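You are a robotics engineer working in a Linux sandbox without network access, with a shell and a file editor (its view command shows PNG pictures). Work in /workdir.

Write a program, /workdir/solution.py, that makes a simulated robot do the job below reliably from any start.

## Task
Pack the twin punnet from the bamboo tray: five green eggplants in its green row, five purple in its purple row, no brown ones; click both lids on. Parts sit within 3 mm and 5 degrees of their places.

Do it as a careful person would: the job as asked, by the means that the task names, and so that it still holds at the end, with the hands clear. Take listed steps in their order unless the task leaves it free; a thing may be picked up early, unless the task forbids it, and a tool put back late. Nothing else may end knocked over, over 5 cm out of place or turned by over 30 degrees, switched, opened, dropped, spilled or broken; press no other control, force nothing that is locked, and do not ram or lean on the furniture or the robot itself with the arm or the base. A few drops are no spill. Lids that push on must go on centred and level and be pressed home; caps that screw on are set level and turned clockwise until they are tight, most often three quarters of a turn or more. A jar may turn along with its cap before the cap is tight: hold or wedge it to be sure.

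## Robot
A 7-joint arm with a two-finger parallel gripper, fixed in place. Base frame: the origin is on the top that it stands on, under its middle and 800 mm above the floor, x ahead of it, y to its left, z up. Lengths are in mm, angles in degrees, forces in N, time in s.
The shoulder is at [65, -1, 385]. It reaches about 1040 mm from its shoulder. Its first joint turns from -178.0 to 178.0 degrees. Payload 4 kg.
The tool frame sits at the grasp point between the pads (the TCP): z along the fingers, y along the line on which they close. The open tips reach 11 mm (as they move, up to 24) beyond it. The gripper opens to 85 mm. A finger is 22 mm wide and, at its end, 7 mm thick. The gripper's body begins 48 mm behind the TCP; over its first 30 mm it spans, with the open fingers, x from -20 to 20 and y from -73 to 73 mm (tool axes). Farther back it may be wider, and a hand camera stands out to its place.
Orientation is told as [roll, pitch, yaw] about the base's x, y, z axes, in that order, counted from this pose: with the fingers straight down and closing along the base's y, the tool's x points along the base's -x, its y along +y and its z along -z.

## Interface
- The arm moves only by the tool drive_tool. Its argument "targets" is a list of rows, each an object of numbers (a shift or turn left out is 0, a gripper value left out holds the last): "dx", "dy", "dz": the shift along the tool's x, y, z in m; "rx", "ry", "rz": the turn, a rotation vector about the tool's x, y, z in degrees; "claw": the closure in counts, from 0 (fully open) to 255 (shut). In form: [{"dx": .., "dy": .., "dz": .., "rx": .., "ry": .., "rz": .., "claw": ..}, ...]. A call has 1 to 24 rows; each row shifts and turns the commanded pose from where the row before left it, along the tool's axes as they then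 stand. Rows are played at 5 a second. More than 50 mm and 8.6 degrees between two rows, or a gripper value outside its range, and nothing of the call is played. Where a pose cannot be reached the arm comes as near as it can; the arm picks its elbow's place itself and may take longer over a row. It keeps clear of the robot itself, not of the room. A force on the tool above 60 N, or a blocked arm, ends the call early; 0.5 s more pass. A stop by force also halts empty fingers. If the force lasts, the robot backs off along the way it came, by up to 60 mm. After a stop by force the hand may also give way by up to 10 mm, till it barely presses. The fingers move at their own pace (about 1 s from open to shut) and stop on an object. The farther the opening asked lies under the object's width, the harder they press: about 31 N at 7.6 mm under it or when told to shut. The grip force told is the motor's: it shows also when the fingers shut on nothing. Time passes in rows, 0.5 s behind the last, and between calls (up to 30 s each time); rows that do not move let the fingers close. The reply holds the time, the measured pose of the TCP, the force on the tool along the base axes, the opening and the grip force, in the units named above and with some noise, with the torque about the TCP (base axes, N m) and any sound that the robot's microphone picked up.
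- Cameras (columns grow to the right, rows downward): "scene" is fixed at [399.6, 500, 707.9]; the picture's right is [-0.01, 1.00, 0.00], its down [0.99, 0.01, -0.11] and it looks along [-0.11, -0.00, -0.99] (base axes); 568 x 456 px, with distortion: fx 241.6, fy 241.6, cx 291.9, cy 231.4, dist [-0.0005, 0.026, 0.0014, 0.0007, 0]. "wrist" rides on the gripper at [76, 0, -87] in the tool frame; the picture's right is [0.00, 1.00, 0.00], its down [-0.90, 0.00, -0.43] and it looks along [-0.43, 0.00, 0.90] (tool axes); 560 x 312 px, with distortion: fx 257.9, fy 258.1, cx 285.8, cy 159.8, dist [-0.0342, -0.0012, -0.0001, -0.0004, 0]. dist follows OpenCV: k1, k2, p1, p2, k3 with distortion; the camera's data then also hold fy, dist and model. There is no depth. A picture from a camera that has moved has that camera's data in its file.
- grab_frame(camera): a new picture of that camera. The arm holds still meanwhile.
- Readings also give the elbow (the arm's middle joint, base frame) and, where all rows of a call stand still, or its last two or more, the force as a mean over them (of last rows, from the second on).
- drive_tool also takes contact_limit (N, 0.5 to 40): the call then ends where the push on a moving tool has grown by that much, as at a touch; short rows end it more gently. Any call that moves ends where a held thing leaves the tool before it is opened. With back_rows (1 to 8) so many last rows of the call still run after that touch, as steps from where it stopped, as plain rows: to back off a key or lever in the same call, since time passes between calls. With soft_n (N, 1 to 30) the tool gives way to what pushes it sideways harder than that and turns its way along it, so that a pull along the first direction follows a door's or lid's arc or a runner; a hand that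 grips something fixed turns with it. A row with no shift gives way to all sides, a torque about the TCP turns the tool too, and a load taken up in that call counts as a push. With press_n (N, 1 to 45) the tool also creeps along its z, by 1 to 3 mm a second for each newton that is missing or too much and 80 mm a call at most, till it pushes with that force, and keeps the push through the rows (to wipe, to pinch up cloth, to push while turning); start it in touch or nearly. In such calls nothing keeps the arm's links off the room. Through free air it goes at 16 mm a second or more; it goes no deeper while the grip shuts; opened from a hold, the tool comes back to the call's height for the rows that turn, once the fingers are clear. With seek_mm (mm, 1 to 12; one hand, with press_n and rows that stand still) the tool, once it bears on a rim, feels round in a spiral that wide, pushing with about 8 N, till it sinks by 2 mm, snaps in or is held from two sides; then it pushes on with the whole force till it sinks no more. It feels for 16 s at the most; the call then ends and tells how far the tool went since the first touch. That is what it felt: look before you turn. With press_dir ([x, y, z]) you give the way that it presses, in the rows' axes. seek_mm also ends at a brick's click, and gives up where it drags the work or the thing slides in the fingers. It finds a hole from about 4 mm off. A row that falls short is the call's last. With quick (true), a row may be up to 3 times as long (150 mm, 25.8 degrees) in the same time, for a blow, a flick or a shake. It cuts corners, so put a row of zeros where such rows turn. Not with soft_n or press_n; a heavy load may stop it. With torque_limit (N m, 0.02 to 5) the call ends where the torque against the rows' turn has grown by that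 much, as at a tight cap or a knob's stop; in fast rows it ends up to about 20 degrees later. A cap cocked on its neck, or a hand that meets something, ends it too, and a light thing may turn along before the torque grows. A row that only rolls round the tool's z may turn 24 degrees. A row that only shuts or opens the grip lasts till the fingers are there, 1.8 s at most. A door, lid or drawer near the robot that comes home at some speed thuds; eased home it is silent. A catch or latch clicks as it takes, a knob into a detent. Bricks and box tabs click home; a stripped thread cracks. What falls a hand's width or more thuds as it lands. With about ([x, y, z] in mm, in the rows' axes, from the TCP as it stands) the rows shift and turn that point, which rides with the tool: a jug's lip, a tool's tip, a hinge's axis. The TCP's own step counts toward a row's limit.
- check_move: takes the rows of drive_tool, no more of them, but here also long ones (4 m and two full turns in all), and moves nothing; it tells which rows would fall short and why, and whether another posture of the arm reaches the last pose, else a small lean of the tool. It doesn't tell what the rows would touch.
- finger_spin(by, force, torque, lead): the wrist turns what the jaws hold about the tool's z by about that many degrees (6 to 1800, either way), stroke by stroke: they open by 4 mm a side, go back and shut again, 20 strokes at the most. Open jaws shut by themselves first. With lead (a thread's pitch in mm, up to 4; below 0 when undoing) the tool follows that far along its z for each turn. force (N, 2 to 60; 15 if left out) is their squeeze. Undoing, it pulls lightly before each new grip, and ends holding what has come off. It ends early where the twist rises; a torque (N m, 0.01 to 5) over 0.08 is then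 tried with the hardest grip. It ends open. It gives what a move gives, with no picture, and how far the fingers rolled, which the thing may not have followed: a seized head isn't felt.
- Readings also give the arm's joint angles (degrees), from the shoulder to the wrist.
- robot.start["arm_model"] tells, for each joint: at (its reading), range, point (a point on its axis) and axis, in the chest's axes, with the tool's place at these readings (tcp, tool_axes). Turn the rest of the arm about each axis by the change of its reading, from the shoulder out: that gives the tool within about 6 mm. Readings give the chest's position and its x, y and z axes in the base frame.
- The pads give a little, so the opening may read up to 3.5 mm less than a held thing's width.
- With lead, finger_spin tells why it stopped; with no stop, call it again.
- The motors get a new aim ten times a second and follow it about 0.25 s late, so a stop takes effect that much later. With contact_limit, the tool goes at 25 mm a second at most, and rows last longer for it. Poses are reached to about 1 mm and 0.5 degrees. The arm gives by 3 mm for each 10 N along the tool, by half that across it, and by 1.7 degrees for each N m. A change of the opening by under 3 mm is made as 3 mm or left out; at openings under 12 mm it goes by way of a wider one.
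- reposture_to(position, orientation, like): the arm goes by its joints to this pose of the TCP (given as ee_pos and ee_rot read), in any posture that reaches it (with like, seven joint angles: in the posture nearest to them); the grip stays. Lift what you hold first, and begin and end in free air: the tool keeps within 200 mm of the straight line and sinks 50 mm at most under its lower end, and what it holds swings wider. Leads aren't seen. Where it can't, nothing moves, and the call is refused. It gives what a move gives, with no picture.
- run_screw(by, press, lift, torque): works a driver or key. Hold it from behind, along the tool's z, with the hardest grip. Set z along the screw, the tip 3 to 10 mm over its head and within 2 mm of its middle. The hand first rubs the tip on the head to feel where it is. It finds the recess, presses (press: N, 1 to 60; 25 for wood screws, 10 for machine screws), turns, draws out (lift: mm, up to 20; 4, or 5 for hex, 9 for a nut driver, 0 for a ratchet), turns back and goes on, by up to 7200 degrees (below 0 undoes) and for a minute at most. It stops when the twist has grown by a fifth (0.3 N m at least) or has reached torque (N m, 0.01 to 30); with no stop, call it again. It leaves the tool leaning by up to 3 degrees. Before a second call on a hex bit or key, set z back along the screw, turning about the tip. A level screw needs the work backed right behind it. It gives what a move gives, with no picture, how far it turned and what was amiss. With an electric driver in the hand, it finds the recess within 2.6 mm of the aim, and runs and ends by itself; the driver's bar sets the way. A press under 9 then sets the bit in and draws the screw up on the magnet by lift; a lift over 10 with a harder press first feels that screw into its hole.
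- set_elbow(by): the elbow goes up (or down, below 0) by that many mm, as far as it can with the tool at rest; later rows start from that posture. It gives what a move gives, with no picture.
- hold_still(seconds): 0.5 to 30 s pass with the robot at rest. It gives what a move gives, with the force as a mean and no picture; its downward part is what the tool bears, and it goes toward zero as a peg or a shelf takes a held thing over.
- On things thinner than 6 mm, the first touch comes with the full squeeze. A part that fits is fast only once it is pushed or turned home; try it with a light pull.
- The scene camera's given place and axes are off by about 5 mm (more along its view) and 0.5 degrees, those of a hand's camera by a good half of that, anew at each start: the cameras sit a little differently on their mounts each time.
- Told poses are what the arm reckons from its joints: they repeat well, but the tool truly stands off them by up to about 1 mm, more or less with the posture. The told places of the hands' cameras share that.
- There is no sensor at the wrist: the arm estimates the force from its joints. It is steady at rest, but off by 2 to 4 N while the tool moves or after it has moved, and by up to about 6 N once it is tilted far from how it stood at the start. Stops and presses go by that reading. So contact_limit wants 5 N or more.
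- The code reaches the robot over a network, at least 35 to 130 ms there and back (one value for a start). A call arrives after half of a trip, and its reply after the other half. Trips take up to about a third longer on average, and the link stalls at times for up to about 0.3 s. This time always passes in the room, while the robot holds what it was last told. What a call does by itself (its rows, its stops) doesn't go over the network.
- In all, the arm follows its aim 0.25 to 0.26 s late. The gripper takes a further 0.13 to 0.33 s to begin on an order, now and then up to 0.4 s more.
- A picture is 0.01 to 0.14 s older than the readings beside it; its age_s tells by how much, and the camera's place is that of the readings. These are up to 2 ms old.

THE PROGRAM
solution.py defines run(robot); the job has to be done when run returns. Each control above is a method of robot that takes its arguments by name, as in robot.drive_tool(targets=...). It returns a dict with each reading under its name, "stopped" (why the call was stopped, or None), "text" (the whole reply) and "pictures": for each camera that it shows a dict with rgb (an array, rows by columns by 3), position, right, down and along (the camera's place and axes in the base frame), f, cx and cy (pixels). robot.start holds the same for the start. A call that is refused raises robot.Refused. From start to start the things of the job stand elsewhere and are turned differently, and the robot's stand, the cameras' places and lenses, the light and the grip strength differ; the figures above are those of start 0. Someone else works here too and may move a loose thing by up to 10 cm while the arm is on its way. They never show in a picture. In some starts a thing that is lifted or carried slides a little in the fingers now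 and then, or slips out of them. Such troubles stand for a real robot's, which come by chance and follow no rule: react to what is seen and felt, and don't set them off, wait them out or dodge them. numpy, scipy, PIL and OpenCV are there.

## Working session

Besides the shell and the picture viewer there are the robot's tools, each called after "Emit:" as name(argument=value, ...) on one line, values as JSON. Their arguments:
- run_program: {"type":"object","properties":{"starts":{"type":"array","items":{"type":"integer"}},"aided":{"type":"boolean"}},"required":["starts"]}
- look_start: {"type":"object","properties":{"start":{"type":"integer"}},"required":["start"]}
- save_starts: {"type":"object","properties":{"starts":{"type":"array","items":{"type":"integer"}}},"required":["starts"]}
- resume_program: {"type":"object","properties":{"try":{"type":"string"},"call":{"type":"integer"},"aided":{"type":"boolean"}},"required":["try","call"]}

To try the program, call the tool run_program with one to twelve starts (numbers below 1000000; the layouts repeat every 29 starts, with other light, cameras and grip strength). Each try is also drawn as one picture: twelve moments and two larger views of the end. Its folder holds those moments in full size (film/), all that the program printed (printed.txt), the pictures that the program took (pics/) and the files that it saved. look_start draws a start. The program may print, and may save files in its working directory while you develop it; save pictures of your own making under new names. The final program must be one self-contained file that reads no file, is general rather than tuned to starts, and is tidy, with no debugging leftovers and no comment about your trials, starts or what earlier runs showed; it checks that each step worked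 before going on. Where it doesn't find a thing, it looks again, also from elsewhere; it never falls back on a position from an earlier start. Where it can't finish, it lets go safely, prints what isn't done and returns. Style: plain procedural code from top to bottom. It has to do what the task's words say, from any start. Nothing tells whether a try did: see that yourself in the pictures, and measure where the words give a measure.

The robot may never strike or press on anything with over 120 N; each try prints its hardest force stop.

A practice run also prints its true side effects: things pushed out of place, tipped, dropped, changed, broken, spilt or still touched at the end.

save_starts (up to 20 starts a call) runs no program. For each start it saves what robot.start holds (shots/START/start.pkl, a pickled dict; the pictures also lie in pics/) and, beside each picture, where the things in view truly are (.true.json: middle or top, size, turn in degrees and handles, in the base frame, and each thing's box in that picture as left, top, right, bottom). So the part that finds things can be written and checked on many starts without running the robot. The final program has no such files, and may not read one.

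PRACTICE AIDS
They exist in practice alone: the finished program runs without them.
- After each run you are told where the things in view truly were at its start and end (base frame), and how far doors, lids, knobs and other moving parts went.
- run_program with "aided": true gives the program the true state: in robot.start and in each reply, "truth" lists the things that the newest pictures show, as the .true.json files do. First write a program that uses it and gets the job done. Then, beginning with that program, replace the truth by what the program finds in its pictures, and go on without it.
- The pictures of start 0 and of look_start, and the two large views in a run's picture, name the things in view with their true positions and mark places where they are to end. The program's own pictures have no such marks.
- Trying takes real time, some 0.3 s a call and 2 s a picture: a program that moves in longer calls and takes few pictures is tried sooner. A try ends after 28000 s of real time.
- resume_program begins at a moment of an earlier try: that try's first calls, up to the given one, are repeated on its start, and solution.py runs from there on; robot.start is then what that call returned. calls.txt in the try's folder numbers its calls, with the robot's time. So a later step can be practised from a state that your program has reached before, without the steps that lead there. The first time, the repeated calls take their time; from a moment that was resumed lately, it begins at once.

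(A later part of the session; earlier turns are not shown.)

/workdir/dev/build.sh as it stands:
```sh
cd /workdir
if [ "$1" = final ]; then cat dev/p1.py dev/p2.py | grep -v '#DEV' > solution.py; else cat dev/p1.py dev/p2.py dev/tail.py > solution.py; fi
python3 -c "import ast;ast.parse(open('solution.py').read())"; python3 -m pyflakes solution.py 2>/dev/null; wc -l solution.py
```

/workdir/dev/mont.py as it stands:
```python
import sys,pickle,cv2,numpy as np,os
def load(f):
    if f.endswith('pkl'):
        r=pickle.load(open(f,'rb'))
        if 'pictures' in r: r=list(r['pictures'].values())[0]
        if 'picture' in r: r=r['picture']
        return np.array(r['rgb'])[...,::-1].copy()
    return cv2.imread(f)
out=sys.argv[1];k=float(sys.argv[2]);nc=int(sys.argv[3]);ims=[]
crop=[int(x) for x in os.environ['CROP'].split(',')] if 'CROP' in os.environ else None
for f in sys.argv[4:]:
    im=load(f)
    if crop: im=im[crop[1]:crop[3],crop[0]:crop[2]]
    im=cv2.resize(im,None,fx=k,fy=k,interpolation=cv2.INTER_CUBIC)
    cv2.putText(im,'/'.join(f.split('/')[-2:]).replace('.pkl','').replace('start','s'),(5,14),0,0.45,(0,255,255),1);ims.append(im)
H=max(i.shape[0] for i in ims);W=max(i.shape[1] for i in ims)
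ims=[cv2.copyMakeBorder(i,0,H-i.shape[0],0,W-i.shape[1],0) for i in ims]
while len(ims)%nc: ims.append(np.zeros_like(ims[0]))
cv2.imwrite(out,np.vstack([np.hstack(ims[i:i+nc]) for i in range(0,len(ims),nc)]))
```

```bash
cd /workdir; python3 dev/sum.py 025; ls runs/025_start131 | grep -v pkl
```

```text
131 eggs 10 grips 10 !! 0 lids U (-90,20,0) U U held 4 ['snap', 'snap'] left 0  
132 eggs 10 grips 12 !! 0 lids U (-90,20,0) U held 5 ['snap', 'snap'] left 0  
133 eggs 10 grips 12 !! 1 lids U (-90,20,0) (-90,25,0) U held 4 ['snap', 'snap'] left 1  
134 eggs 10 grips 10 !! 0 lids U (-90,25,0) U held 4 ['snap', 'snap'] left 0  
135 eggs 10 grips 15 !! 0 lids U (-90,15,0) U held 5 ['snap', 'snap'] left 0  
136 eggs 10 grips 10 !! 0 lids U (-90,30,0) U held 4 ['snap', 'snap'] left 0  
137 eggs 10 grips 11 !! 0 lids U (-270,15,0) U held 4 ['snap', 'snap'] left 0  
138 eggs 10 grips 10 !! 0 lids U U held 4 ['snap', 'snap'] left 0  
139 eggs 10 grips 10 !! 0 lids U (-270,25,0) U held 4 ['snap', 'snap'] left 0  
140 eggs 10 grips 10 !! 0 lids U (-90,20,0) U U held 5 ['snap', 'snap'] left 0  
141 eggs 10 grips 10 !! 0 lids U (-90,15,0) U held 4 ['snap', 'snap'] left 0  
142 eggs 10 grips 10 !! 0 lids U (-90,0,75) U held 4 ['snap', 'snap'] left 0  
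calls.txt
film
film.png
log.txt
pics
printed.txt
solution.py
```

```bash
cd /workdir; CROP=130,0,430,230 python3 dev/mont.py dev/a.png 0.9 6 $(for s in $(seq 131 142); do ls runs/025_start$s/*.pkl | tail -1; done); for s in 131 140; do grep "^== lid\|^lid on\|^lid held" runs/025_start$s/log.txt | cut -c1-110| tail -9; echo; done; grep -B7 -A4 "^!!" runs/025_start133/log.txt | cut -c1-170; grep "^egg\|^row" runs/025_start135/log.txt | awk '{printf "%s | ", $0} END{print ""}'
```

```text
== lid -1 [212.3 180.3  41. ] (-90, 20, 0)
lid on row None
== lid -1 [325.3 236.9  41. ] (-90, 0, 0)
lid on row None
== lid -1 [318.  165.9  41. ] (-90, 0, 0)
lid held 50 [-0.2  0.8 49.4] [-0.   0.2 -0.1] 47.90 3.40
lid held 22 [-0.6  0.1 22.4] [0.1 0.1 0.1] 52.10 16.00
lid on row [ 0.8 -0.3  1.2] [0. 0. 0.]
lid on row [ 0.7 -0.3  0.1] [0. 0. 0.]

== lid -1 [216.1 172.   41. ] (-90, 20, 0)
lid on row None
== lid -1 [324.4 236.7  41. ] (-90, 0, 0)
lid on row None
== lid -1 [331.6 169.7  41. ] (-90, 0, 0)
lid held 50 [ 0.6 -0.8 50.2] [0.1 0.2 0.4] 47.20 5.20
lid held 22 [ 0.5 -0.4 22.9] [0.2 0.2 0.3] 52.80 23.40
lid on row [0.6 0.2 1.2] [0. 0. 0.]
lid on row [ 0.9 -0.3 -0. ] [0. 0. 0.]

  move [211.9  82.5 159.8] [-0.6 -0.   0.3] [ 0.2 -0.  -0.2] 68.30 [ 0.9 -1.6  1.6] None
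  move [211.9  82.5  94.8] [ 0.1  0.3 -0.6] [ 0.2  0.1 -0.2] 68.30 [ 0.2 -1.6  0.2] None
  pic 86 call 314 
lid rough [1.2 0.  0.2] [ 0.9  0.2 -0.2]
lid seen [ 1.3 -0.   0. ] [ 0.   0.  -0.2]
  move [213.2  82.5  74.8] [-0.2 -0.5  0.2] [0.  0.  0.2] 68.30 [-0.5 -0.3  0.7] None
  sink 49.79 [213.7  82.5  49.9] 68.30 [ 0.2 -0.8  0.6] 1 
!! lid grip [50.7, 49.3, 47.6, 51.2, 50.7, 50.7, 45.6, 51.2, 56.8, 48.7, 48.7] 2.70
  move [213.1  82.4 125. ] [0.3 0.4 1.5] [0.3 0.  0.1] 68.30 [ 0.9 -2.1 -1.2] None
  move [213.1  82.4 125. ] [ 0.4 -0.5 -0.8] [-0.1  0.4 -0. ] 68.30 [ 1.2 -1.1 -0.2] None
  move [321.1 274.6 134. ] [-0.4  0.4  0.2] [ 0.   0.1 -0.3] 68.30 [ 0.7 -0.5  0.6] None
  pic 87 call 333 
egg 0.97 [ 1.2 -0.2] 3.54 0.90 | egg 0.79 [2.1 2.5] 12.53 0.96 | egg 0.86 [ 2.8 -0.2] 3.70 0.95 | egg 0.83 [ 0.8 -0.5] 4.94 0.95 | egg 0.75 [ 0.4 -0.9] 4.06 0.91 | egg 0.72 [-0.4 -0.2] 2.10 0.94 | egg 0.75 [ 0.1 -0.5] 3.86 0.94 | egg 0.50 [0.6 0.9] 3.85 0.93 | egg 0.96 [ 2.6 -0.6] 13.59 0.80 | egg 0.99 [ 1.9 -0.5] 3.84 0.79 | egg 0.96 [0.9 0.2] 2.56 0.84 | egg 1.00 [2.  0.2] 4.05 0.85 | egg 0.76 [0.1 0.1] 2.37 0.94 | egg 0.78 [ 0.4 -1. ] 5.74 0.90 | egg 0.69 [-0.1  0. ] 2.34 0.94 | egg 0.89 [-0.3 -0.6] 3.86 0.95 | egg 0.56 [ 1.2 -0.3] 9.96 0.93 | egg 0.69 [0.8 4.7] 3.60 0.93 | egg 0.76 [ 1.  -0.9] 5.47 0.93 | egg 0.81 [0.  0.1] 2.65 0.93 | row -1 [] | egg 0.90 [ 0.3 -0.2] 3.28 0.91 | egg 0.82 [ 1.  -0.3] 4.67 0.94 | egg 0.97 [ 2.1 -0.2] 3.83 0.78 | egg 0.94 [1.  0.1] 2.47 0.83 | egg 1.00 [2.1 0.5] 3.63 0.85 | row 1 [] | 
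```

View /workdir/dev/a.png

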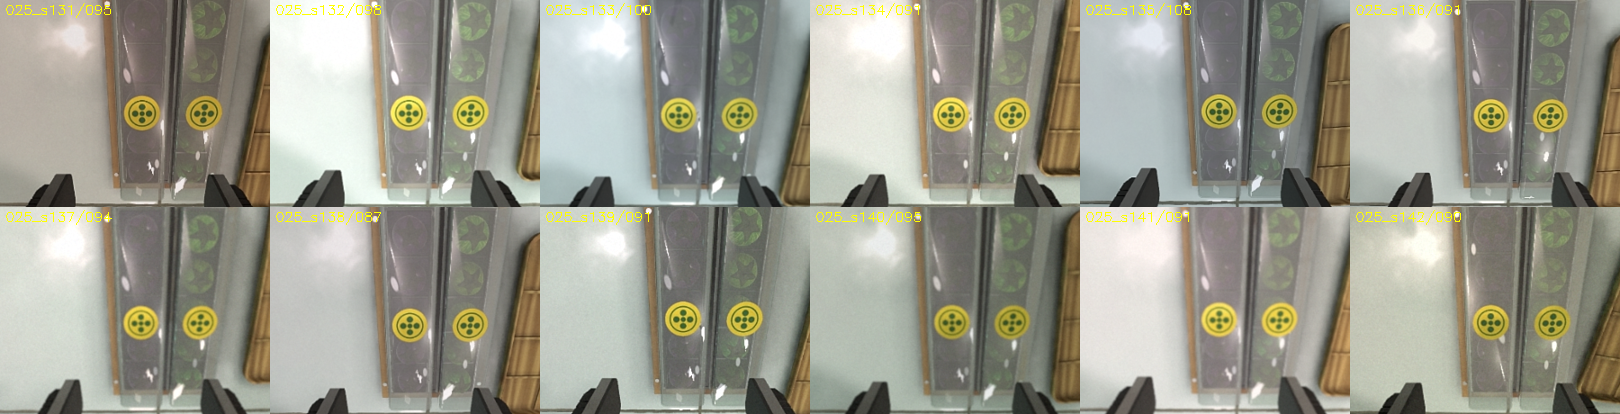

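```bash
cd /workdir; grep -A9 "^== lid -1 \[325.3" runs/025_start131/log.txt | cut -c1-130; grep -h "^lid gripped\|lid grip" runs/02[015]_start*/log.txt | sed 's/.*\] \[/[/' | awk -F, '{print NF}' | sort -n | uniq -c | tr '\n' ';'; echo; grep "^lid gripped\|lid grip" runs/02[015]_start*/log.txt | awk -F, 'NF>4' | sed 's/runs.//;s/.log.txt:lid gripped \[[^]]*\]//' | cut -c1-120; n=$(grep -B2 "^== lid -1 \[325.3" runs/025_start131/log.txt | grep -o "pic [0-9]*" | cut -d' ' -f2); python3 dev/mont.py dev/a.png 0.8 3 $(for i in 0 1 3; do printf "runs/025_start131/%03d.pkl " $((n+i)); done)
```

```text
== lid -1 [325.3 236.9  41. ] (-90, 0, 0)
  move [325.3 236.9 161. ] [0.2 0.6 0.9] [0.2 0.2 0.2] 68.00 [ 1.8 -0.9  1.4] None
  move [325.3 236.9  96. ] [ 0.  -0.1  0. ] [0.2 0.2 0.2] 68.00 [0.6 0.9 0.4] None
  pic 85 call 302 
  move [325.3 236.9 125. ] [ 0.3 -0.2 -0.8] [0.  0.1 0.1] 68.00 [ 1.1  1.4 -3. ] None
  move [356.6 310.4 134. ] [ 0.2  0.2 -0.3] [0.2 0.2 0.2] 68.00 [ 0.9  0.5 -0.3] None
  pic 86 call 306 
lid on row None
  move [316.5 153.9 266.4] [-0.4 -0.  -0.2] [0.  0.  0.2] 85.10 [ 1.3  0.  -0.6] None
  pic 87 call 308 
     57 3;      3 4;      3 5;      2 6;      1 7;      1 8;      1 11;
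020_start125 [56.8, 48.0, 48.0, 48.5, 48.5, 48.0, 48.0, 48.0] 4.30
021_start128 [50.4, 45.2, 51.6, 48.8, 48.8, 48.8] 3.60
021_start129 [48.8, 48.8, 49.3, 49.3, 49.3] 2.60
025_start133 [47.9, 51.5, 56.3, 49.6, 48.7, 48.7, 48.7] 2.70
025_start133/log.txt:!! lid grip [50.7, 49.3, 47.6, 51.2, 50.7, 50.7, 45.6, 51.2, 56.8, 48.7, 48.7] 2.70
025_start138 [48.0, 57.5, 48.4, 48.4, 48.4] 3.40
025_start140 [51.2, 52.4, 50.4, 47.6, 47.6, 47.6] 4.50
025_start140 [44.0, 49.6, 47.2, 47.2, 47.2] 4.90
```

View /workdir/dev/a.png

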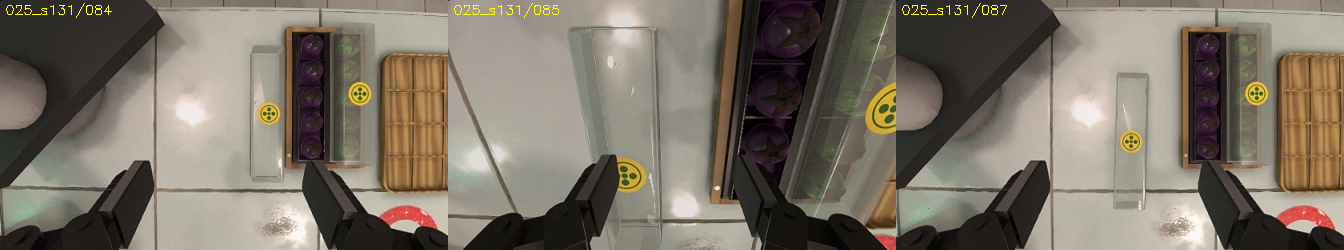

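```bash
cd /workdir; sh dev/build.sh final; grep -n "DEV\|pickle\|open(\|truth\|print(" solution.py; md5sum solution.py; cp solution.py dev/final_v1.py
```

```text
1065 solution.py
1056:        print("Stopped:", trouble)
1063:            print(f"Not done: the {name} row lacks {len(arm.empty[colour])} of its eggplants.")
1065:            print(f"Not done: the {name} row's lid is not clicked on.")
8d31043575097e76cc3ae9276707511a  solution.py
```

Emit:
run_program(starts=[143,144,145,146,147,148,149,150,151,152,153,154])

```text
start 143: the program ran to its end; ended at 448 s after 333 calls; force stops 0; side effects: none; picture: runs/026_start143/film.png
truly, at the start (base frame, mm): trimmed eggplant middle [516.0, 534.0, 24.0], turned 11.0 degrees; trimmed eggplant middle [476.0, 495.0, 24.0], turned 151.0 degrees; trimmed eggplant middle [437.0, 454.0, 24.0], turned -24.0 degrees; trimmed eggplant middle [519.0, 454.0, 24.0], turned 45.0 degrees; trimmed eggplant middle [477.0, 414.0, 24.0], turned 37.0 degrees; trimmed eggplant middle [604.0, 450.0, 24.0], turned -104.0 degrees; trimmed eggplant middle [561.0, 412.0, 24.0], turned -51.0 degrees; trimmed eggplant middle [518.0, 367.0, 24.0], turned 123.0 degrees; trimmed eggplant middle [599.0, 370.0, 24.0], turned -164.0 degrees; trimmed eggplant middle [559.0, 330.0, 24.0], turned -138.0 degrees; punnet lid middle [322.0, 204.0, 21.0], turned -136.0 degrees; punnet lid middle [215.0, 142.0, 21.0], turned -157.0 degrees; twin punnet middle [379.0, 332.0, 18.0], turned -135.0 degrees; scale needle middle [608.0, -85.0, 94.0], turned to -0.0 degrees (shut -60.0, open 410.0); scale bowl middle [658.0, -134.0, 212.0], turned -135.0 degrees; dial scale cradle middle [658.0, -134.0, 185.0], slid to -0.0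 (shut -2.0, open 16.0)
truly, at the end (base frame, mm): trimmed eggplant middle [341.0, 415.0, 31.0], turned 11.0 degrees; trimmed eggplant middle [358.0, 311.0, 31.0], turned 150.0 degrees; trimmed eggplant middle [431.0, 324.0, 31.0], turned -24.0 degrees; trimmed eggplant middle [328.0, 342.0, 31.0], turned 47.0 degrees; trimmed eggplant middle [462.0, 295.0, 31.0], turned 37.0 degrees; trimmed eggplant middle [297.0, 371.0, 31.0], turned -104.0 degrees; trimmed eggplant middle [372.0, 384.0, 31.0], turned -51.0 degrees; trimmed eggplant middle [418.0, 252.0, 31.0], turned 123.0 degrees; trimmed eggplant middle [402.0, 356.0, 31.0], turned -163.0 degrees; trimmed eggplant middle [387.0, 282.0, 31.0], turned -138.0 degrees; punnet lid middle [401.0, 355.0, 39.0], turned -135.0 degrees; punnet lid middle [357.0, 311.0, 39.0], turned -135.0 degrees; twin punnet middle [379.0, 333.0, 18.0], turned -135.0 degrees; bamboo tray middle [539.0, 431.0, 8.0], turned -135.0 degrees; spoiled eggplant middle [561.0, 494.0, 24.0], turned 144.0 degrees; spoiled eggplant middle [641.0, 409.0, 24.0], turned 173.0 degrees
truly, parts that move: scale needle turns from -60 (shut) to 410 (open) degrees: -0 at the start, -0 to -0 on the way, -0 at the end; dial scale cradle slides from -2 (shut) to 16 (open) mm: -0 at the start, -0 to -0 on the way, -0 at the end; top left drawer unit drawer slides from 0 (shut) to 393 (open) mm: 0 at the start, 0 to 0 on the way, 0 at the end; top right drawer unit drawer slides from 0 (shut) to 393 (open) mm: 0 at the start, 0 to 0 on the way, 0 at the end

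start 144: the program ran to its end; ended at 399 s after 308 calls; force stops 0; side effects: none; picture: runs/026_start144/film.png
truly, at the start (base frame, mm): trimmed eggplant middle [509.0, 555.0, 24.0], turned 18.0 degrees; trimmed eggplant middle [474.0, 512.0, 24.0], turned 158.0 degrees; trimmed eggplant middle [440.0, 467.0, 24.0], turned -17.0 degrees; trimmed eggplant middle [521.0, 477.0, 24.0], turned 52.0 degrees; trimmed eggplant middle [485.0, 431.0, 24.0], turned 44.0 degrees; trimmed eggplant middle [607.0, 483.0, 24.0], turned -97.0 degrees; trimmed eggplant middle [568.0, 439.0, 24.0], turned -44.0 degrees; trimmed eggplant middle [531.0, 390.0, 24.0], turned 130.0 degrees; trimmed eggplant middle [611.0, 403.0, 24.0], turned -157.0 degrees; trimmed eggplant middle [576.0, 358.0, 24.0], turned -131.0 degrees; punnet lid middle [316.0, 226.0, 21.0], turned -136.0 degrees; punnet lid middle [229.0, 172.0, 21.0], turned -141.0 degrees; twin punnet middle [379.0, 332.0, 18.0], turned -135.0 degrees
truly, at the end (base frame, mm): trimmed eggplant middle [342.0, 415.0, 31.0], turned 18.0 degrees; trimmed eggplant middle [357.0, 311.0, 31.0], turned 157.0 degrees; trimmed eggplant middle [462.0, 295.0, 31.0], turned -17.0 degrees; trimmed eggplant middle [328.0, 341.0, 31.0], turned 52.0 degrees; trimmed eggplant middle [432.0, 325.0, 31.0], turned 44.0 degrees; trimmed eggplant middle [299.0, 370.0, 31.0], turned -3.0 degrees; trimmed eggplant middle [402.0, 355.0, 31.0], turned -44.0 degrees; trimmed eggplant middle [418.0, 251.0, 31.0], turned 130.0 degrees; trimmed eggplant middle [372.0, 385.0, 31.0], turned -157.0 degrees; trimmed eggplant middle [388.0, 281.0, 31.0], turned -131.0 degrees; punnet lid middle [401.0, 355.0, 39.0],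 turned -135.0 degrees; punnet lid middle [357.0, 311.0, 39.0], turned -135.0 degrees; twin punnet middle [379.0, 333.0, 18.0], turned -135.0 degrees; bamboo tray middle [544.0, 456.0, 8.0], turned -128.0 degrees; spoiled eggplant middle [558.0, 521.0, 24.0], turned 151.0 degrees; spoiled eggplant middle [649.0, 447.0, 24.0], turned 180.0 degrees

start 145: the program ran to its end; ended at 392 s after 316 calls; force stops 0; side effects: none; picture: runs/026_start145/film.png
truly, at the start (base frame, mm): trimmed eggplant middle [481.0, 580.0, 24.0], turned 18.0 degrees; trimmed eggplant middle [446.0, 537.0, 24.0], turned 158.0 degrees; trimmed eggplant middle [412.0, 492.0, 24.0], turned -17.0 degrees; trimmed eggplant middle [493.0, 502.0, 24.0], turned 52.0 degrees; trimmed eggplant middle [457.0, 456.0, 24.0], turned 44.0 degrees; trimmed eggplant middle [578.0, 508.0, 24.0], turned -97.0 degrees; trimmed eggplant middle [540.0, 464.0, 24.0], turned -44.0 degrees; trimmed eggplant middle [503.0, 415.0, 24.0], turned 130.0 degrees; trimmed eggplant middle [583.0, 428.0, 24.0], turned -157.0 degrees; trimmed eggplant middle [548.0, 383.0, 24.0], turned -131.0 degrees; punnet lid middle [322.0, 226.0, 21.0], turned -135.0 degrees; punnet lid middle [240.0, 172.0, 21.0], turned -130.0 degrees; twin punnet middle [379.0, 332.0, 18.0], turned -135.0 degrees; bamboo tray middle [516.0, 481.0, 8.0], turned -128.0 degrees; spoiled eggplant middle [620.0, 472.0, 24.0], turned 180.0 degrees; spoiled eggplant middle [530.0, 546.0, 24.0], turned 151.0 degrees
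truly, at the end (base frame, mm): trimmed eggplant middle [341.0, 415.0, 31.0], turned 18.0 degrees; trimmed eggplant middle [358.0, 312.0, 31.0], turned 158.0 degrees; trimmed eggplant middle [462.0, 296.0, 31.0], turned -17.0 degrees; trimmed eggplant middle [327.0, 342.0, 31.0], turned 52.0 degrees; trimmed eggplant middle [432.0, 326.0, 31.0], turned 44.0 degrees; trimmed eggplant middle [297.0, 371.0, 31.0], turned -6.0 degrees; trimmed eggplant middle [401.0, 355.0, 31.0], turned -44.0 degrees; trimmed eggplant middle [418.0, 252.0, 31.0], turned 131.0 degrees; trimmed eggplant middle [371.0, 385.0, 31.0], turned -157.0 degrees; trimmed eggplant middle [387.0, 281.0, 31.0], turned -131.0 degrees; punnet lid middle [401.0, 355.0, 39.0], turned -135.0 degrees; punnet lid middle [357.0, 311.0, 39.0], turned -135.0 degrees; twin punnet middle [379.0, 333.0, 18.0], turned -135.0 degrees; bamboo tray middle [516.0, 481.0, 8.0], turned -128.0 degrees; spoiled eggplant middle [530.0, 546.0, 24.0], turned 151.0 degrees; spoiled eggplant middle [620.0, 472.0, 24.0], turned 180.0 degrees
truly, parts that move: scale needle turns from -60 (shut) to 410 (open) degrees: -0 at the start, -0 to -0 on the way, -0 at the end

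start 146: the program ran to its end; ended at 374 s after 303 calls; force stops 0; side effects: none; picture: runs/026_start146/film.png
truly, at the start (base frame, mm): trimmed eggplant middle [534.0, 532.0, 24.0], turned 11.0 degrees; trimmed eggplant middle [495.0, 494.0, 24.0], turned 151.0 degrees; trimmed eggplant middle [456.0, 452.0, 24.0], turned -23.0 degrees; trimmed eggplant middle [537.0, 453.0, 24.0], turned 46.0 degrees; trimmed eggplant middle [496.0, 412.0, 24.0], turned 38.0 degrees; trimmed eggplant middle [623.0, 449.0, 24.0], turned -103.0 degrees; trimmed eggplant middle [580.0, 410.0, 24.0], turned -50.0 degrees; trimmed eggplant middle [537.0, 366.0, 24.0], turned 123.0 degrees; trimmed eggplant middle [618.0, 369.0, 24.0], turned -164.0 degrees; trimmed eggplant middle [578.0, 329.0, 24.0], turned -138.0 degrees; punnet lid middle [307.0, 227.0, 21.0], turned -141.0 degrees; punnet lid middle [202.0, 187.0, 21.0], turned -125.0 degrees; scale needle middle [608.0, -85.0, 94.0], turned to -0.0 degrees (shut -60.0, open 410.0); scale bowl middle [658.0, -134.0, 212.0], turned -135.0 degrees; dial scale cradle middle [658.0, -134.0, 185.0], slid to -0.0 (shut -2.0, open 16.0); dial scale middle [657.0, -134.0, 83.0], turned -135.0 degrees
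truly, at the end (base frame, mm): trimmed eggplant middle [340.0, 414.0, 31.0], turned 12.0 degrees; trimmed eggplant middle [357.0, 311.0, 31.0], turned 151.0 degrees; trimmed eggplant middle [461.0, 294.0, 31.0], turned -24.0 degrees; trimmed eggplant middle [327.0, 341.0, 31.0], turned 46.0 degrees; trimmed eggplant middle [431.0, 326.0, 31.0], turned 37.0 degrees; trimmed eggplant middle [296.0, 370.0, 31.0], turned -7.0 degrees; trimmed eggplant middle [370.0, 384.0, 31.0], turned -51.0 degrees; trimmed eggplant middle [417.0, 250.0, 31.0], turned 123.0 degrees; trimmed eggplant middle [401.0, 355.0, 31.0], turned -164.0 degrees; trimmed eggplant middle [387.0, 281.0, 31.0], turned -137.0 degrees; punnet lid middle [401.0, 355.0, 39.0], turned -135.0 degrees; punnet lid middle [357.0, 311.0, 39.0], turned -135.0 degrees; twin punnet middle [379.0, 333.0, 18.0], turned -135.0 degrees; bamboo tray middle [558.0, 430.0, 8.0], turned -135.0 degrees; spoiled eggplant middle [579.0, 493.0, 24.0], turned 144.0 degrees; spoiled eggplant middle [660.0, 409.0, 24.0], turned 173.0 degrees
truly, parts that move: scale needle turns from -60 (shut) to 410 (open) degrees: -0 at the start, -0 to -0 on the way, -0 at the end; dial scale cradle slides from -2 (shut) to 16 (open) mm: -0 at the start, -0 to -0 on the way, -0 at the end

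start 147: the program ran to its end; ended at 380 s after 304 calls; force stops 0; side effects: none; picture: runs/026_start147/film.png
truly, at the start (base frame, mm): trimmed eggplant middle [767.0, 55.0, 24.0], turned -39.0 degrees; trimmed eggplant middle [712.0, 61.0, 24.0], turned 101.0 degrees; trimmed eggplant middle [655.0, 64.0, 24.0], turned -74.0 degrees; trimmed eggplant middle [708.0, 2.0, 24.0], turned -5.0 degrees; trimmed eggplant middle [650.0, 7.0, 24.0], turned -13.0 degrees; trimmed eggplant middle [760.0, -66.0, 24.0], turned -154.0 degrees; trimmed eggplant middle [703.0, -58.0, 24.0], turned -101.0 degrees; trimmed eggplant middle [641.0, -54.0, 24.0], turned 73.0 degrees; trimmed eggplant middle [695.0, -114.0, 24.0], turned 146.0 degrees; trimmed eggplant middle [639.0, -109.0, 24.0], turned 172.0 degrees; punnet lid middle [372.0, -58.0, 21.0], turned 180.0 degrees; punnet lid middle [273.0, -47.0, 21.0], turned 174.0 degrees; twin punnet middle [503.0, -33.0, 18.0], turned 180.0 degrees; bamboo tray middle [703.0, -29.0, 8.0], turned 175.0 degrees; spoiled eggplant middle [766.0, -5.0, 24.0], turned 94.0 degrees
truly, at the end (base frame, mm): trimmed eggplant middle [534.0, 52.0, 31.0], turned -38.0 degrees; trimmed eggplant middle [471.0, 9.0, 31.0], turned 101.0 degrees; trimmed eggplant middle [534.0, -75.0, 31.0], turned -73.0 degrees; trimmed eggplant middle [473.0, -34.0, 31.0], turned -5.0 degrees; trimmed eggplant middle [536.0, -118.0, 31.0], turned -13.0 degrees; trimmed eggplant middle [472.0, 52.0, 31.0], turned -154.0 degrees; trimmed eggplant middle [535.0, 9.0, 31.0], turned -101.0 degrees; trimmed eggplant middle [472.0, -75.0, 31.0], turned 73.0 degrees; trimmed eggplant middle [536.0, -32.0, 31.0], turned 146.0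 degrees; trimmed eggplant middle [472.0, -117.0, 31.0], turned 172.0 degrees; punnet lid middle [535.0, -33.0, 39.0], turned 180.0 degrees; punnet lid middle [473.0, -33.0, 39.0], turned 180.0 degrees; twin punnet middle [504.0, -33.0, 18.0], turned 180.0 degrees; bamboo tray middle [703.0, -29.0, 8.0], turned 175.0 degrees; spoiled eggplant middle [753.0, -121.0, 24.0], turned 123.0 degrees; spoiled eggplant middle [766.0, -5.0, 24.0], turned 94.0 degrees

start 148: the program ran to its end; ended at 349 s after 282 calls; force stops 0; side effects: none; picture: runs/026_start148/film.png
truly, at the start (base frame, mm): trimmed eggplant middle [528.0, 597.0, 24.0], turned 19.0 degrees; trimmed eggplant middle [494.0, 554.0, 24.0], turned 159.0 degrees; trimmed eggplant middle [461.0, 507.0, 24.0], turned -15.0 degrees; trimmed eggplant middle [542.0, 519.0, 24.0], turned 54.0 degrees; trimmed eggplant middle [507.0, 473.0, 24.0], turned 46.0 degrees; trimmed eggplant middle [627.0, 527.0, 24.0], turned -96.0 degrees; trimmed eggplant middle [590.0, 483.0, 24.0], turned -42.0 degrees; trimmed eggplant middle [554.0, 433.0, 24.0], turned 131.0 degrees; trimmed eggplant middle [634.0, 447.0, 24.0], turned -156.0 degrees; trimmed eggplant middle [600.0, 402.0, 24.0], turned -130.0 degrees; punnet lid middle [380.0, 237.0, 21.0], turned -130.0 degrees; punnet lid middle [242.0, 231.0, 21.0], turned -137.0 degrees; twin punnet middle [414.0, 368.0, 18.0], turned -135.0 degrees
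truly, at the end (base frame, mm): trimmed eggplant middle [376.0, 449.0, 31.0], turned 102.0 degrees; trimmed eggplant middle [393.0, 347.0, 31.0], turned 160.0 degrees; trimmed eggplant middle [496.0, 331.0, 31.0], turned -15.0 degrees; trimmed eggplant middle [362.0, 376.0, 31.0], turned 58.0 degrees; trimmed eggplant middle [467.0, 361.0, 31.0], turned 45.0 degrees; trimmed eggplant middle [332.0, 406.0, 31.0], turned -3.0 degrees; trimmed eggplant middle [436.0, 392.0, 31.0], turned -42.0 degrees; trimmed eggplant middle [454.0, 288.0, 31.0], turned 131.0 degrees; trimmed eggplant middle [406.0, 420.0, 31.0], turned -60.0 degrees; trimmed eggplant middle [422.0, 318.0, 31.0], turned -129.0 degrees; punnet lid middle [437.0, 390.0, 39.0], turned -135.0 degrees; punnet lid middle [393.0, 346.0, 39.0], turned -135.0 degrees; twin punnet middle [415.0, 368.0, 18.0], turned -135.0 degrees; bamboo tray middle [566.0, 499.0, 8.0], turned -127.0 degrees; spoiled eggplant middle [578.0, 564.0, 24.0], turned 152.0 degrees; spoiled eggplant middle [670.0, 492.0, 24.0], turned -179.0 degrees
truly, parts that move: scale needle turns from -60 (shut) to 410 (open) degrees: -0 at the start, -0 to -0 on the way, -0 at the end

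start 149: the program ran to its end; ended at 362 s after 301 calls; force stops 0; side effects: none; picture: runs/026_start149/film.png
truly, at the start (base frame, mm): trimmed eggplant middle [504.0, 547.0, 24.0], turned 10.0 degrees; trimmed eggplant middle [464.0, 510.0, 24.0], turned 150.0 degrees; trimmed eggplant middle [424.0, 469.0, 24.0], turned -25.0 degrees; trimmed eggplant middle [506.0, 468.0, 24.0], turned 44.0 degrees; trimmed eggplant middle [464.0, 428.0, 24.0], turned 36.0 degrees; trimmed eggplant middle [591.0, 462.0, 24.0], turned -105.0 degrees; trimmed eggplant middle [547.0, 424.0, 24.0], turned -52.0 degrees; trimmed eggplant middle [503.0, 381.0, 24.0], turned 122.0 degrees; trimmed eggplant middle [584.0, 382.0, 24.0], turned -165.0 degrees; trimmed eggplant middle [544.0, 343.0, 24.0], turned -139.0 degrees; punnet lid middle [273.0, 255.0, 21.0], turned -131.0 degrees; punnet lid middle [219.0, 152.0, 21.0], turned -133.0 degrees; twin punnet middle [379.0, 332.0, 18.0], turned -135.0 degrees
truly, at the end (base frame, mm): trimmed eggplant middle [341.0, 416.0, 31.0], turned 10.0 degrees; trimmed eggplant middle [357.0, 312.0, 31.0], turned 149.0 degrees; trimmed eggplant middle [432.0, 325.0, 31.0], turned -25.0 degrees; trimmed eggplant middle [328.0, 341.0, 31.0], turned 44.0 degrees; trimmed eggplant middle [462.0, 295.0, 31.0], turned 36.0 degrees; trimmed eggplant middle [297.0, 370.0, 31.0], turned -105.0 degrees; trimmed eggplant middle [371.0, 385.0, 31.0], turned -52.0 degrees; trimmed eggplant middle [418.0, 252.0, 31.0], turned 122.0 degrees; trimmed eggplant middle [401.0, 355.0, 31.0], turned -165.0 degrees; trimmed eggplant middle [387.0, 282.0, 31.0], turned -139.0 degrees; punnet lid middle [401.0, 355.0, 39.0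], turned -135.0 degrees; punnet lid middle [357.0, 311.0, 39.0], turned -135.0 degrees; twin punnet middle [379.0, 333.0, 18.0], turned -135.0 degrees; bamboo tray middle [526.0, 444.0, 8.0], turned -136.0 degrees; spoiled eggplant middle [549.0, 507.0, 24.0], turned 143.0 degrees; spoiled eggplant middle [627.0, 420.0, 24.0], turned 172.0 degrees
truly, parts that move: scale needle turns from -60 (shut) to 410 (open) degrees: -0 at the start, -0 to -0 on the way, -0 at the end

start 150: the program ran to its end; ended at 415 s after 326 calls; force stops 0; side effects: none; picture: runs/026_start150/film.png
truly, at the start (base frame, mm): trimmed eggplant middle [534.0, 536.0, 24.0], turned 5.0 degrees; trimmed eggplant middle [491.0, 502.0, 24.0], turned 145.0 degrees; trimmed eggplant middle [447.0, 466.0, 24.0], turned -30.0 degrees; trimmed eggplant middle [528.0, 457.0, 24.0], turned 39.0 degrees; trimmed eggplant middle [483.0, 421.0, 24.0], turned 31.0 degrees; trimmed eggplant middle [613.0, 443.0, 24.0], turned -110.0 degrees; trimmed eggplant middle [566.0, 410.0, 24.0], turned -57.0 degrees; trimmed eggplant middle [519.0, 370.0, 24.0], turned 117.0 degrees; trimmed eggplant middle [599.0, 364.0, 24.0], turned -170.0 degrees; trimmed eggplant middle [555.0, 329.0, 24.0], turned -144.0 degrees; punnet lid middle [291.0, 235.0, 21.0], turned -137.0 degrees; punnet lid middle [204.0, 180.0, 21.0], turned -131.0 degrees; twin punnet middle [379.0, 332.0, 18.0], turned -135.0 degrees; bamboo tray middle [546.0, 431.0, 8.0], turned -141.0 degrees; spoiled eggplant middle [575.0, 492.0, 24.0], turned 138.0 degrees; spoiled eggplant middle [646.0, 399.0, 24.0], turned 167.0 degrees
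truly, at the end (base frame, mm): trimmed eggplant middle [342.0, 415.0, 31.0], turned 5.0 degrees; trimmed eggplant middle [329.0, 341.0, 31.0], turned 144.0 degrees; trimmed eggplant middle [432.0, 325.0, 31.0], turned -30.0 degrees; trimmed eggplant middle [358.0, 312.0, 31.0], turned 39.0 degrees; trimmed eggplant middle [462.0, 295.0, 31.0], turned 31.0 degrees; trimmed eggplant middle [297.0, 372.0, 31.0], turned -110.0 degrees; trimmed eggplant middle [372.0, 385.0, 31.0], turned -58.0 degrees; trimmed eggplant middle [388.0, 281.0, 31.0], turned 117.0 degrees; trimmed eggplant middle [402.0, 356.0, 31.0], turned -170.0 degrees; trimmed eggplant middle [418.0, 251.0, 31.0], turned -144.0 degrees; punnet lid middle [401.0, 355.0, 39.0], turned -135.0 degrees; punnet lid middle [357.0, 311.0, 39.0], turned -135.0 degrees; twin punnet middle [379.0, 333.0, 18.0], turned -135.0 degrees; bamboo tray middle [546.0, 431.0, 8.0], turned -141.0 degrees; spoiled eggplant middle [575.0, 492.0, 24.0], turned 138.0 degrees; spoiled eggplant middle [646.0, 399.0, 24.0], turned 167.0 degrees

start 151: the program ran to its end; ended at 411 s after 334 calls; force stops 0; side effects: none; picture: runs/026_start151/film.png
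truly, at the start (base frame, mm): trimmed eggplant middle [503.0, 592.0, 24.0], turned 7.0 degrees; trimmed eggplant middle [461.0, 556.0, 24.0], turned 147.0 degrees; trimmed eggplant middle [418.0, 518.0, 24.0], turned -27.0 degrees; trimmed eggplant middle [500.0, 512.0, 24.0], turned 42.0 degrees; trimmed eggplant middle [456.0, 474.0, 24.0], turned 34.0 degrees; trimmed eggplant middle [585.0, 503.0, 24.0], turned -108.0 degrees; trimmed eggplant middle [540.0, 467.0, 24.0], turned -54.0 degrees; trimmed eggplant middle [494.0, 425.0, 24.0], turned 119.0 degrees; trimmed eggplant middle [575.0, 423.0, 24.0], turned -168.0 degrees; trimmed eggplant middle [533.0, 385.0, 24.0], turned -142.0 degrees; punnet lid middle [293.0, 235.0, 21.0], turned -134.0 degrees; punnet lid middle [245.0, 107.0, 21.0], turned -139.0 degrees; twin punnet middle [379.0, 332.0, 18.0], turned -135.0 degrees; bamboo tray middle [519.0, 488.0, 8.0], turned -139.0 degrees; spoiled eggplant middle [545.0, 549.0, 24.0], turned 140.0 degrees; spoiled eggplant middle [620.0, 459.0, 24.0], turned 169.0 degrees
truly, at the end (base frame, mm): trimmed eggplant middle [341.0, 416.0, 31.0], turned 90.0 degrees; trimmed eggplant middle [327.0, 341.0, 31.0], turned 147.0 degrees; trimmed eggplant middle [431.0, 324.0, 31.0], turned -27.0 degrees; trimmed eggplant middle [357.0, 312.0, 31.0], turned 42.0 degrees; trimmed eggplant middle [461.0, 294.0, 31.0], turned 34.0 degrees; trimmed eggplant middle [296.0, 370.0, 31.0], turned -16.0 degrees; trimmed eggplant middle [371.0, 386.0, 31.0], turned -55.0 degrees; trimmed eggplant middle [387.0, 281.0, 31.0], turned 119.0 degrees; trimmed eggplant middle [401.0, 355.0, 31.0], turned -167.0 degrees; trimmed eggplant middle [417.0, 251.0, 31.0], turned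 -141.0 degrees; punnet lid middle [401.0, 355.0, 39.0], turned -135.0 degrees; punnet lid middle [357.0, 311.0, 39.0], turned -135.0 degrees; twin punnet middle [379.0, 333.0, 18.0], turned -135.0 degrees; bamboo tray middle [519.0, 488.0, 8.0], turned -139.0 degrees; spoiled eggplant middle [620.0, 459.0, 24.0], turned 169.0 degrees; spoiled eggplant middle [545.0, 549.0, 24.0], turned 140.0 degrees
truly, parts that move: dial scale cradle slides from -2 (shut) to 16 (open) mm: -0 at the start, -0 to -0 on the way, -0 at the end

start 152: the program ran to its end; ended at 426 s after 359 calls; force stops 0; side effects: none; picture: runs/026_start152/film.png
truly, at the start (base frame, mm): trimmed eggplant middle [407.0, 520.0, 24.0], turned 14.0 degrees; trimmed eggplant middle [369.0, 480.0, 24.0], turned 153.0 degrees; trimmed eggplant middle [332.0, 438.0, 24.0], turned -21.0 degrees; trimmed eggplant middle [414.0, 441.0, 24.0], turned 48.0 degrees; trimmed eggplant middle [374.0, 399.0, 24.0], turned 40.0 degrees; trimmed eggplant middle [499.0, 441.0, 24.0], turned -101.0 degrees; trimmed eggplant middle [458.0, 400.0, 24.0], turned -48.0 degrees; trimmed eggplant middle [417.0, 354.0, 24.0], turned 126.0 degrees; trimmed eggplant middle [498.0, 361.0, 24.0], turned -161.0 degrees; trimmed eggplant middle [459.0, 319.0, 24.0], turned -135.0 degrees; punnet lid middle [270.0, 126.0, 21.0], turned -139.0 degrees; punnet lid middle [211.0, 56.0, 21.0], turned -130.0 degrees; twin punnet middle [308.0, 262.0, 18.0], turned -135.0 degrees; bamboo tray middle [435.0, 419.0, 8.0], turned -133.0 degrees; spoiled eggplant middle [454.0, 483.0, 24.0], turned 147.0 degrees; spoiled eggplant middle [538.0, 402.0, 24.0], turned 176.0 degrees
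truly, at the end (base frame, mm): trimmed eggplant middle [271.0, 344.0, 31.0], turned 14.0 degrees; trimmed eggplant middle [287.0, 240.0, 31.0], turned 153.0 degrees; trimmed eggplant middle [390.0, 224.0, 31.0], turned -21.0 degrees; trimmed eggplant middle [256.0, 270.0, 31.0], turned 52.0 degrees; trimmed eggplant middle [360.0, 253.0, 31.0], turned 41.0 degrees; trimmed eggplant middle [225.0, 300.0, 31.0], turned -101.0 degrees; trimmed eggplant middle [300.0, 314.0, 31.0], turned -48.0 degrees; trimmed eggplant middle [347.0, 180.0, 31.0], turned 125.0 degrees; trimmed eggplant middle [330.0, 284.0, 31.0], turned -161.0 degrees; trimmed eggplant middle [315.0, 210.0, 31.0], turned -135.0 degrees; punnet lid middle [270.0, 126.0, 21.0], turned -139.0 degrees; punnet lid middle [211.0, 56.0, 21.0], turned -130.0 degrees; twin punnet middle [308.0, 262.0, 18.0], turned -135.0 degrees; scale needle middle [538.0, -156.0, 94.0], turned to -0.0 degrees (shut -60.0, open 410.0); bamboo tray middle [435.0, 419.0, 8.0], turned -133.0 degrees; spoiled eggplant middle [538.0, 402.0, 24.0], turned 176.0 degrees
truly, parts that move: scale needle turns from -60 (shut) to 410 (open) degrees: -0 at the start, -0 to -0 on the way, -0 at the end
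Stopped: a lid could not be put on
Not done: the green row's lid is not clicked on.
Not done: the purple row's lid is not clicked on.

start 153: the program ran to its end; ended at 389 s after 306 calls; force stops 0; side effects: none; picture: runs/026_start153/film.png
truly, at the start (base frame, mm): trimmed eggplant middle [810.0, 99.0, 24.0], turned -40.0 degrees; trimmed eggplant middle [756.0, 105.0, 24.0], turned 100.0 degrees; trimmed eggplant middle [699.0, 110.0, 24.0], turned -74.0 degrees; trimmed eggplant middle [751.0, 47.0, 24.0], turned -5.0 degrees; trimmed eggplant middle [693.0, 53.0, 24.0], turned -14.0 degrees; trimmed eggplant middle [801.0, -22.0, 24.0], turned -155.0 degrees; trimmed eggplant middle [744.0, -13.0, 24.0], turned -101.0 degrees; trimmed eggplant middle [683.0, -8.0, 24.0], turned 72.0 degrees; trimmed eggplant middle [736.0, -69.0, 24.0], turned 145.0 degrees; trimmed eggplant middle [680.0, -63.0, 24.0], turned 171.0 degrees; punnet lid middle [434.0, 15.0, 21.0], turned 179.0 degrees; punnet lid middle [303.0, 42.0, 21.0], turned 154.0 degrees; twin punnet middle [553.0, 17.0, 18.0], turned 180.0 degrees
truly, at the end (base frame, mm): trimmed eggplant middle [584.0, 102.0, 31.0], turned 42.0 degrees; trimmed eggplant middle [522.0, 60.0, 31.0], turned 100.0 degrees; trimmed eggplant middle [584.0, -25.0, 31.0], turned -75.0 degrees; trimmed eggplant middle [523.0, 17.0, 31.0], turned -5.0 degrees; trimmed eggplant middle [584.0, -68.0, 31.0], turned -14.0 degrees; trimmed eggplant middle [523.0, 102.0, 31.0], turned -63.0 degrees; trimmed eggplant middle [585.0, 59.0, 31.0], turned -102.0 degrees; trimmed eggplant middle [523.0, -26.0, 31.0], turned 72.0 degrees; trimmed eggplant middle [584.0, 17.0, 31.0], turned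 145.0 degrees; trimmed eggplant middle [522.0, -67.0, 31.0], turned 171.0 degrees; punnet lid middle [585.0, 17.0, 39.0], turned 180.0 degrees; punnet lid middle [523.0, 17.0, 39.0], turned 180.0 degrees; twin punnet middle [554.0, 17.0, 18.0], turned 180.0 degrees; bamboo tray middle [745.0, 16.0, 8.0], turned 174.0 degrees; spoiled eggplant middle [808.0, 39.0, 24.0], turned 93.0 degrees; spoiled eggplant middle [793.0, -77.0, 24.0], turned 122.0 degrees

start 154: the program ran to its end; ended at 369 s after 284 calls; force stops 0; side effects: none; picture: runs/026_start154/film.png
truly, at the start (base frame, mm): trimmed eggplant middle [546.0, 595.0, 24.0], turned 12.0 degrees; trimmed eggplant middle [506.0, 556.0, 24.0], turned 152.0 degrees; trimmed eggplant middle [467.0, 515.0, 24.0], turned -23.0 degrees; trimmed eggplant middle [549.0, 516.0, 24.0], turned 46.0 degrees; trimmed eggplant middle [509.0, 475.0, 24.0], turned 38.0 degrees; trimmed eggplant middle [635.0, 513.0, 24.0], turned -103.0 degrees; trimmed eggplant middle [592.0, 474.0, 24.0], turned -50.0 degrees; trimmed eggplant middle [550.0, 429.0, 24.0], turned 124.0 degrees; trimmed eggplant middle [631.0, 433.0, 24.0], turned -163.0 degrees; trimmed eggplant middle [591.0, 392.0, 24.0], turned -137.0 degrees; punnet lid middle [343.0, 259.0, 21.0], turned -132.0 degrees; punnet lid middle [327.0, 134.0, 21.0], turned -145.0 degrees
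truly, at the end (base frame, mm): trimmed eggplant middle [376.0, 450.0, 31.0], turned 97.0 degrees; trimmed eggplant middle [393.0, 347.0, 31.0], turned 155.0 degrees; trimmed eggplant middle [497.0, 330.0, 31.0], turned -23.0 degrees; trimmed eggplant middle [363.0, 377.0, 31.0], turned 46.0 degrees; trimmed eggplant middle [468.0, 360.0, 31.0], turned 38.0 degrees; trimmed eggplant middle [333.0, 405.0, 31.0], turned -10.0 degrees; trimmed eggplant middle [407.0, 421.0, 31.0], turned -50.0 degrees; trimmed eggplant middle [453.0, 285.0, 31.0], turned 124.0 degrees; trimmed eggplant middle [438.0, 390.0, 31.0], turned -163.0 degrees; trimmed eggplant middle [423.0, 317.0, 31.0], turned -137.0 degrees; punnet lid middle [437.0, 390.0, 39.0], turned -135.0 degrees; punnet lid middle [393.0, 346.0, 39.0], turned -135.0 degrees; twin punnet middle [415.0, 368.0, 18.0], turned -135.0 degrees; bamboo tray middle [570.0, 493.0, 8.0], turned -135.0 degrees; spoiled eggplant middle [591.0, 556.0, 24.0], turned 145.0 degrees; spoiled eggplant middle [673.0, 472.0, 24.0], turned 174.0 degrees
truly, parts that move: scale needle turns from -60 (shut) to 410 (open) degrees: -0 at the start, -0 to -0 on the way, -0 at the end; dial scale cradle slides from -2 (shut) to 16 (open) mm: -0 at the start, -0 to -0 on the way, -0 at the end
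```

```bash
cd /workdir; ls runs/026_start152/pics | tail -8; ls runs/026_start152/pics | wc -l; sed -n '232,262p' runs/026_start152/calls.txt | tr '\n' ';'; ls runs | grep "start7$\|start123\|start36\|start94"; cat runs/026_start152/pics/$(ls runs/026_start152/pics | grep json | tail -1) | head -c 600
```

```text
379_wrist.json
379_wrist.png
381_wrist.json
381_wrist.png
390_wrist.json
390_wrist.png
392_wrist.json
392_wrist.png
160
232 285.4 s drive_tool;233 285.4 s grab_frame;234 287.6 s drive_tool;235 287.6 s grab_frame;236 289.3 s drive_tool;237 290.6 s drive_tool;238 291.4 s drive_tool;239 292.2 s drive_tool;240 293.1 s drive_tool;241 294.6 s drive_tool;242 296.4 s drive_tool;243 296.4 s grab_frame;244 298.6 s drive_tool;245 298.6 s grab_frame;246 300.4 s drive_tool;247 301.6 s drive_tool;248 302.3 s drive_tool;249 303.0 s drive_tool;250 304.0 s drive_tool;251 305.3 s drive_tool;252 307.1 s drive_tool;253 308.0 s drive_tool;254 308.0 s grab_frame;255 310.2 s drive_tool;256 310.2 s grab_frame;257 312.1 s drive_tool;258 313.8 s drive_tool;259 314.5 s drive_tool;260 315.6 s drive_tool;261 316.7 s drive_tool;262 318.2 s drive_tool;010_start7
012_start7
016_start123
{"position": [221.9, 108.5, 376.8], "right": [0.7096, 0.7046, 0.0041], "down": [0.7046, -0.7096, 0.0105], "along": [0.0103, -0.0046, -0.9999], "f": 257.9, "cx": 285.8, "cy": 159.8, "fy": 258.1, "dist": [-0.0342, -0.0012, -0.0001, -0.0004, 0], "model": "radial", "age_s": 0.018}
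```

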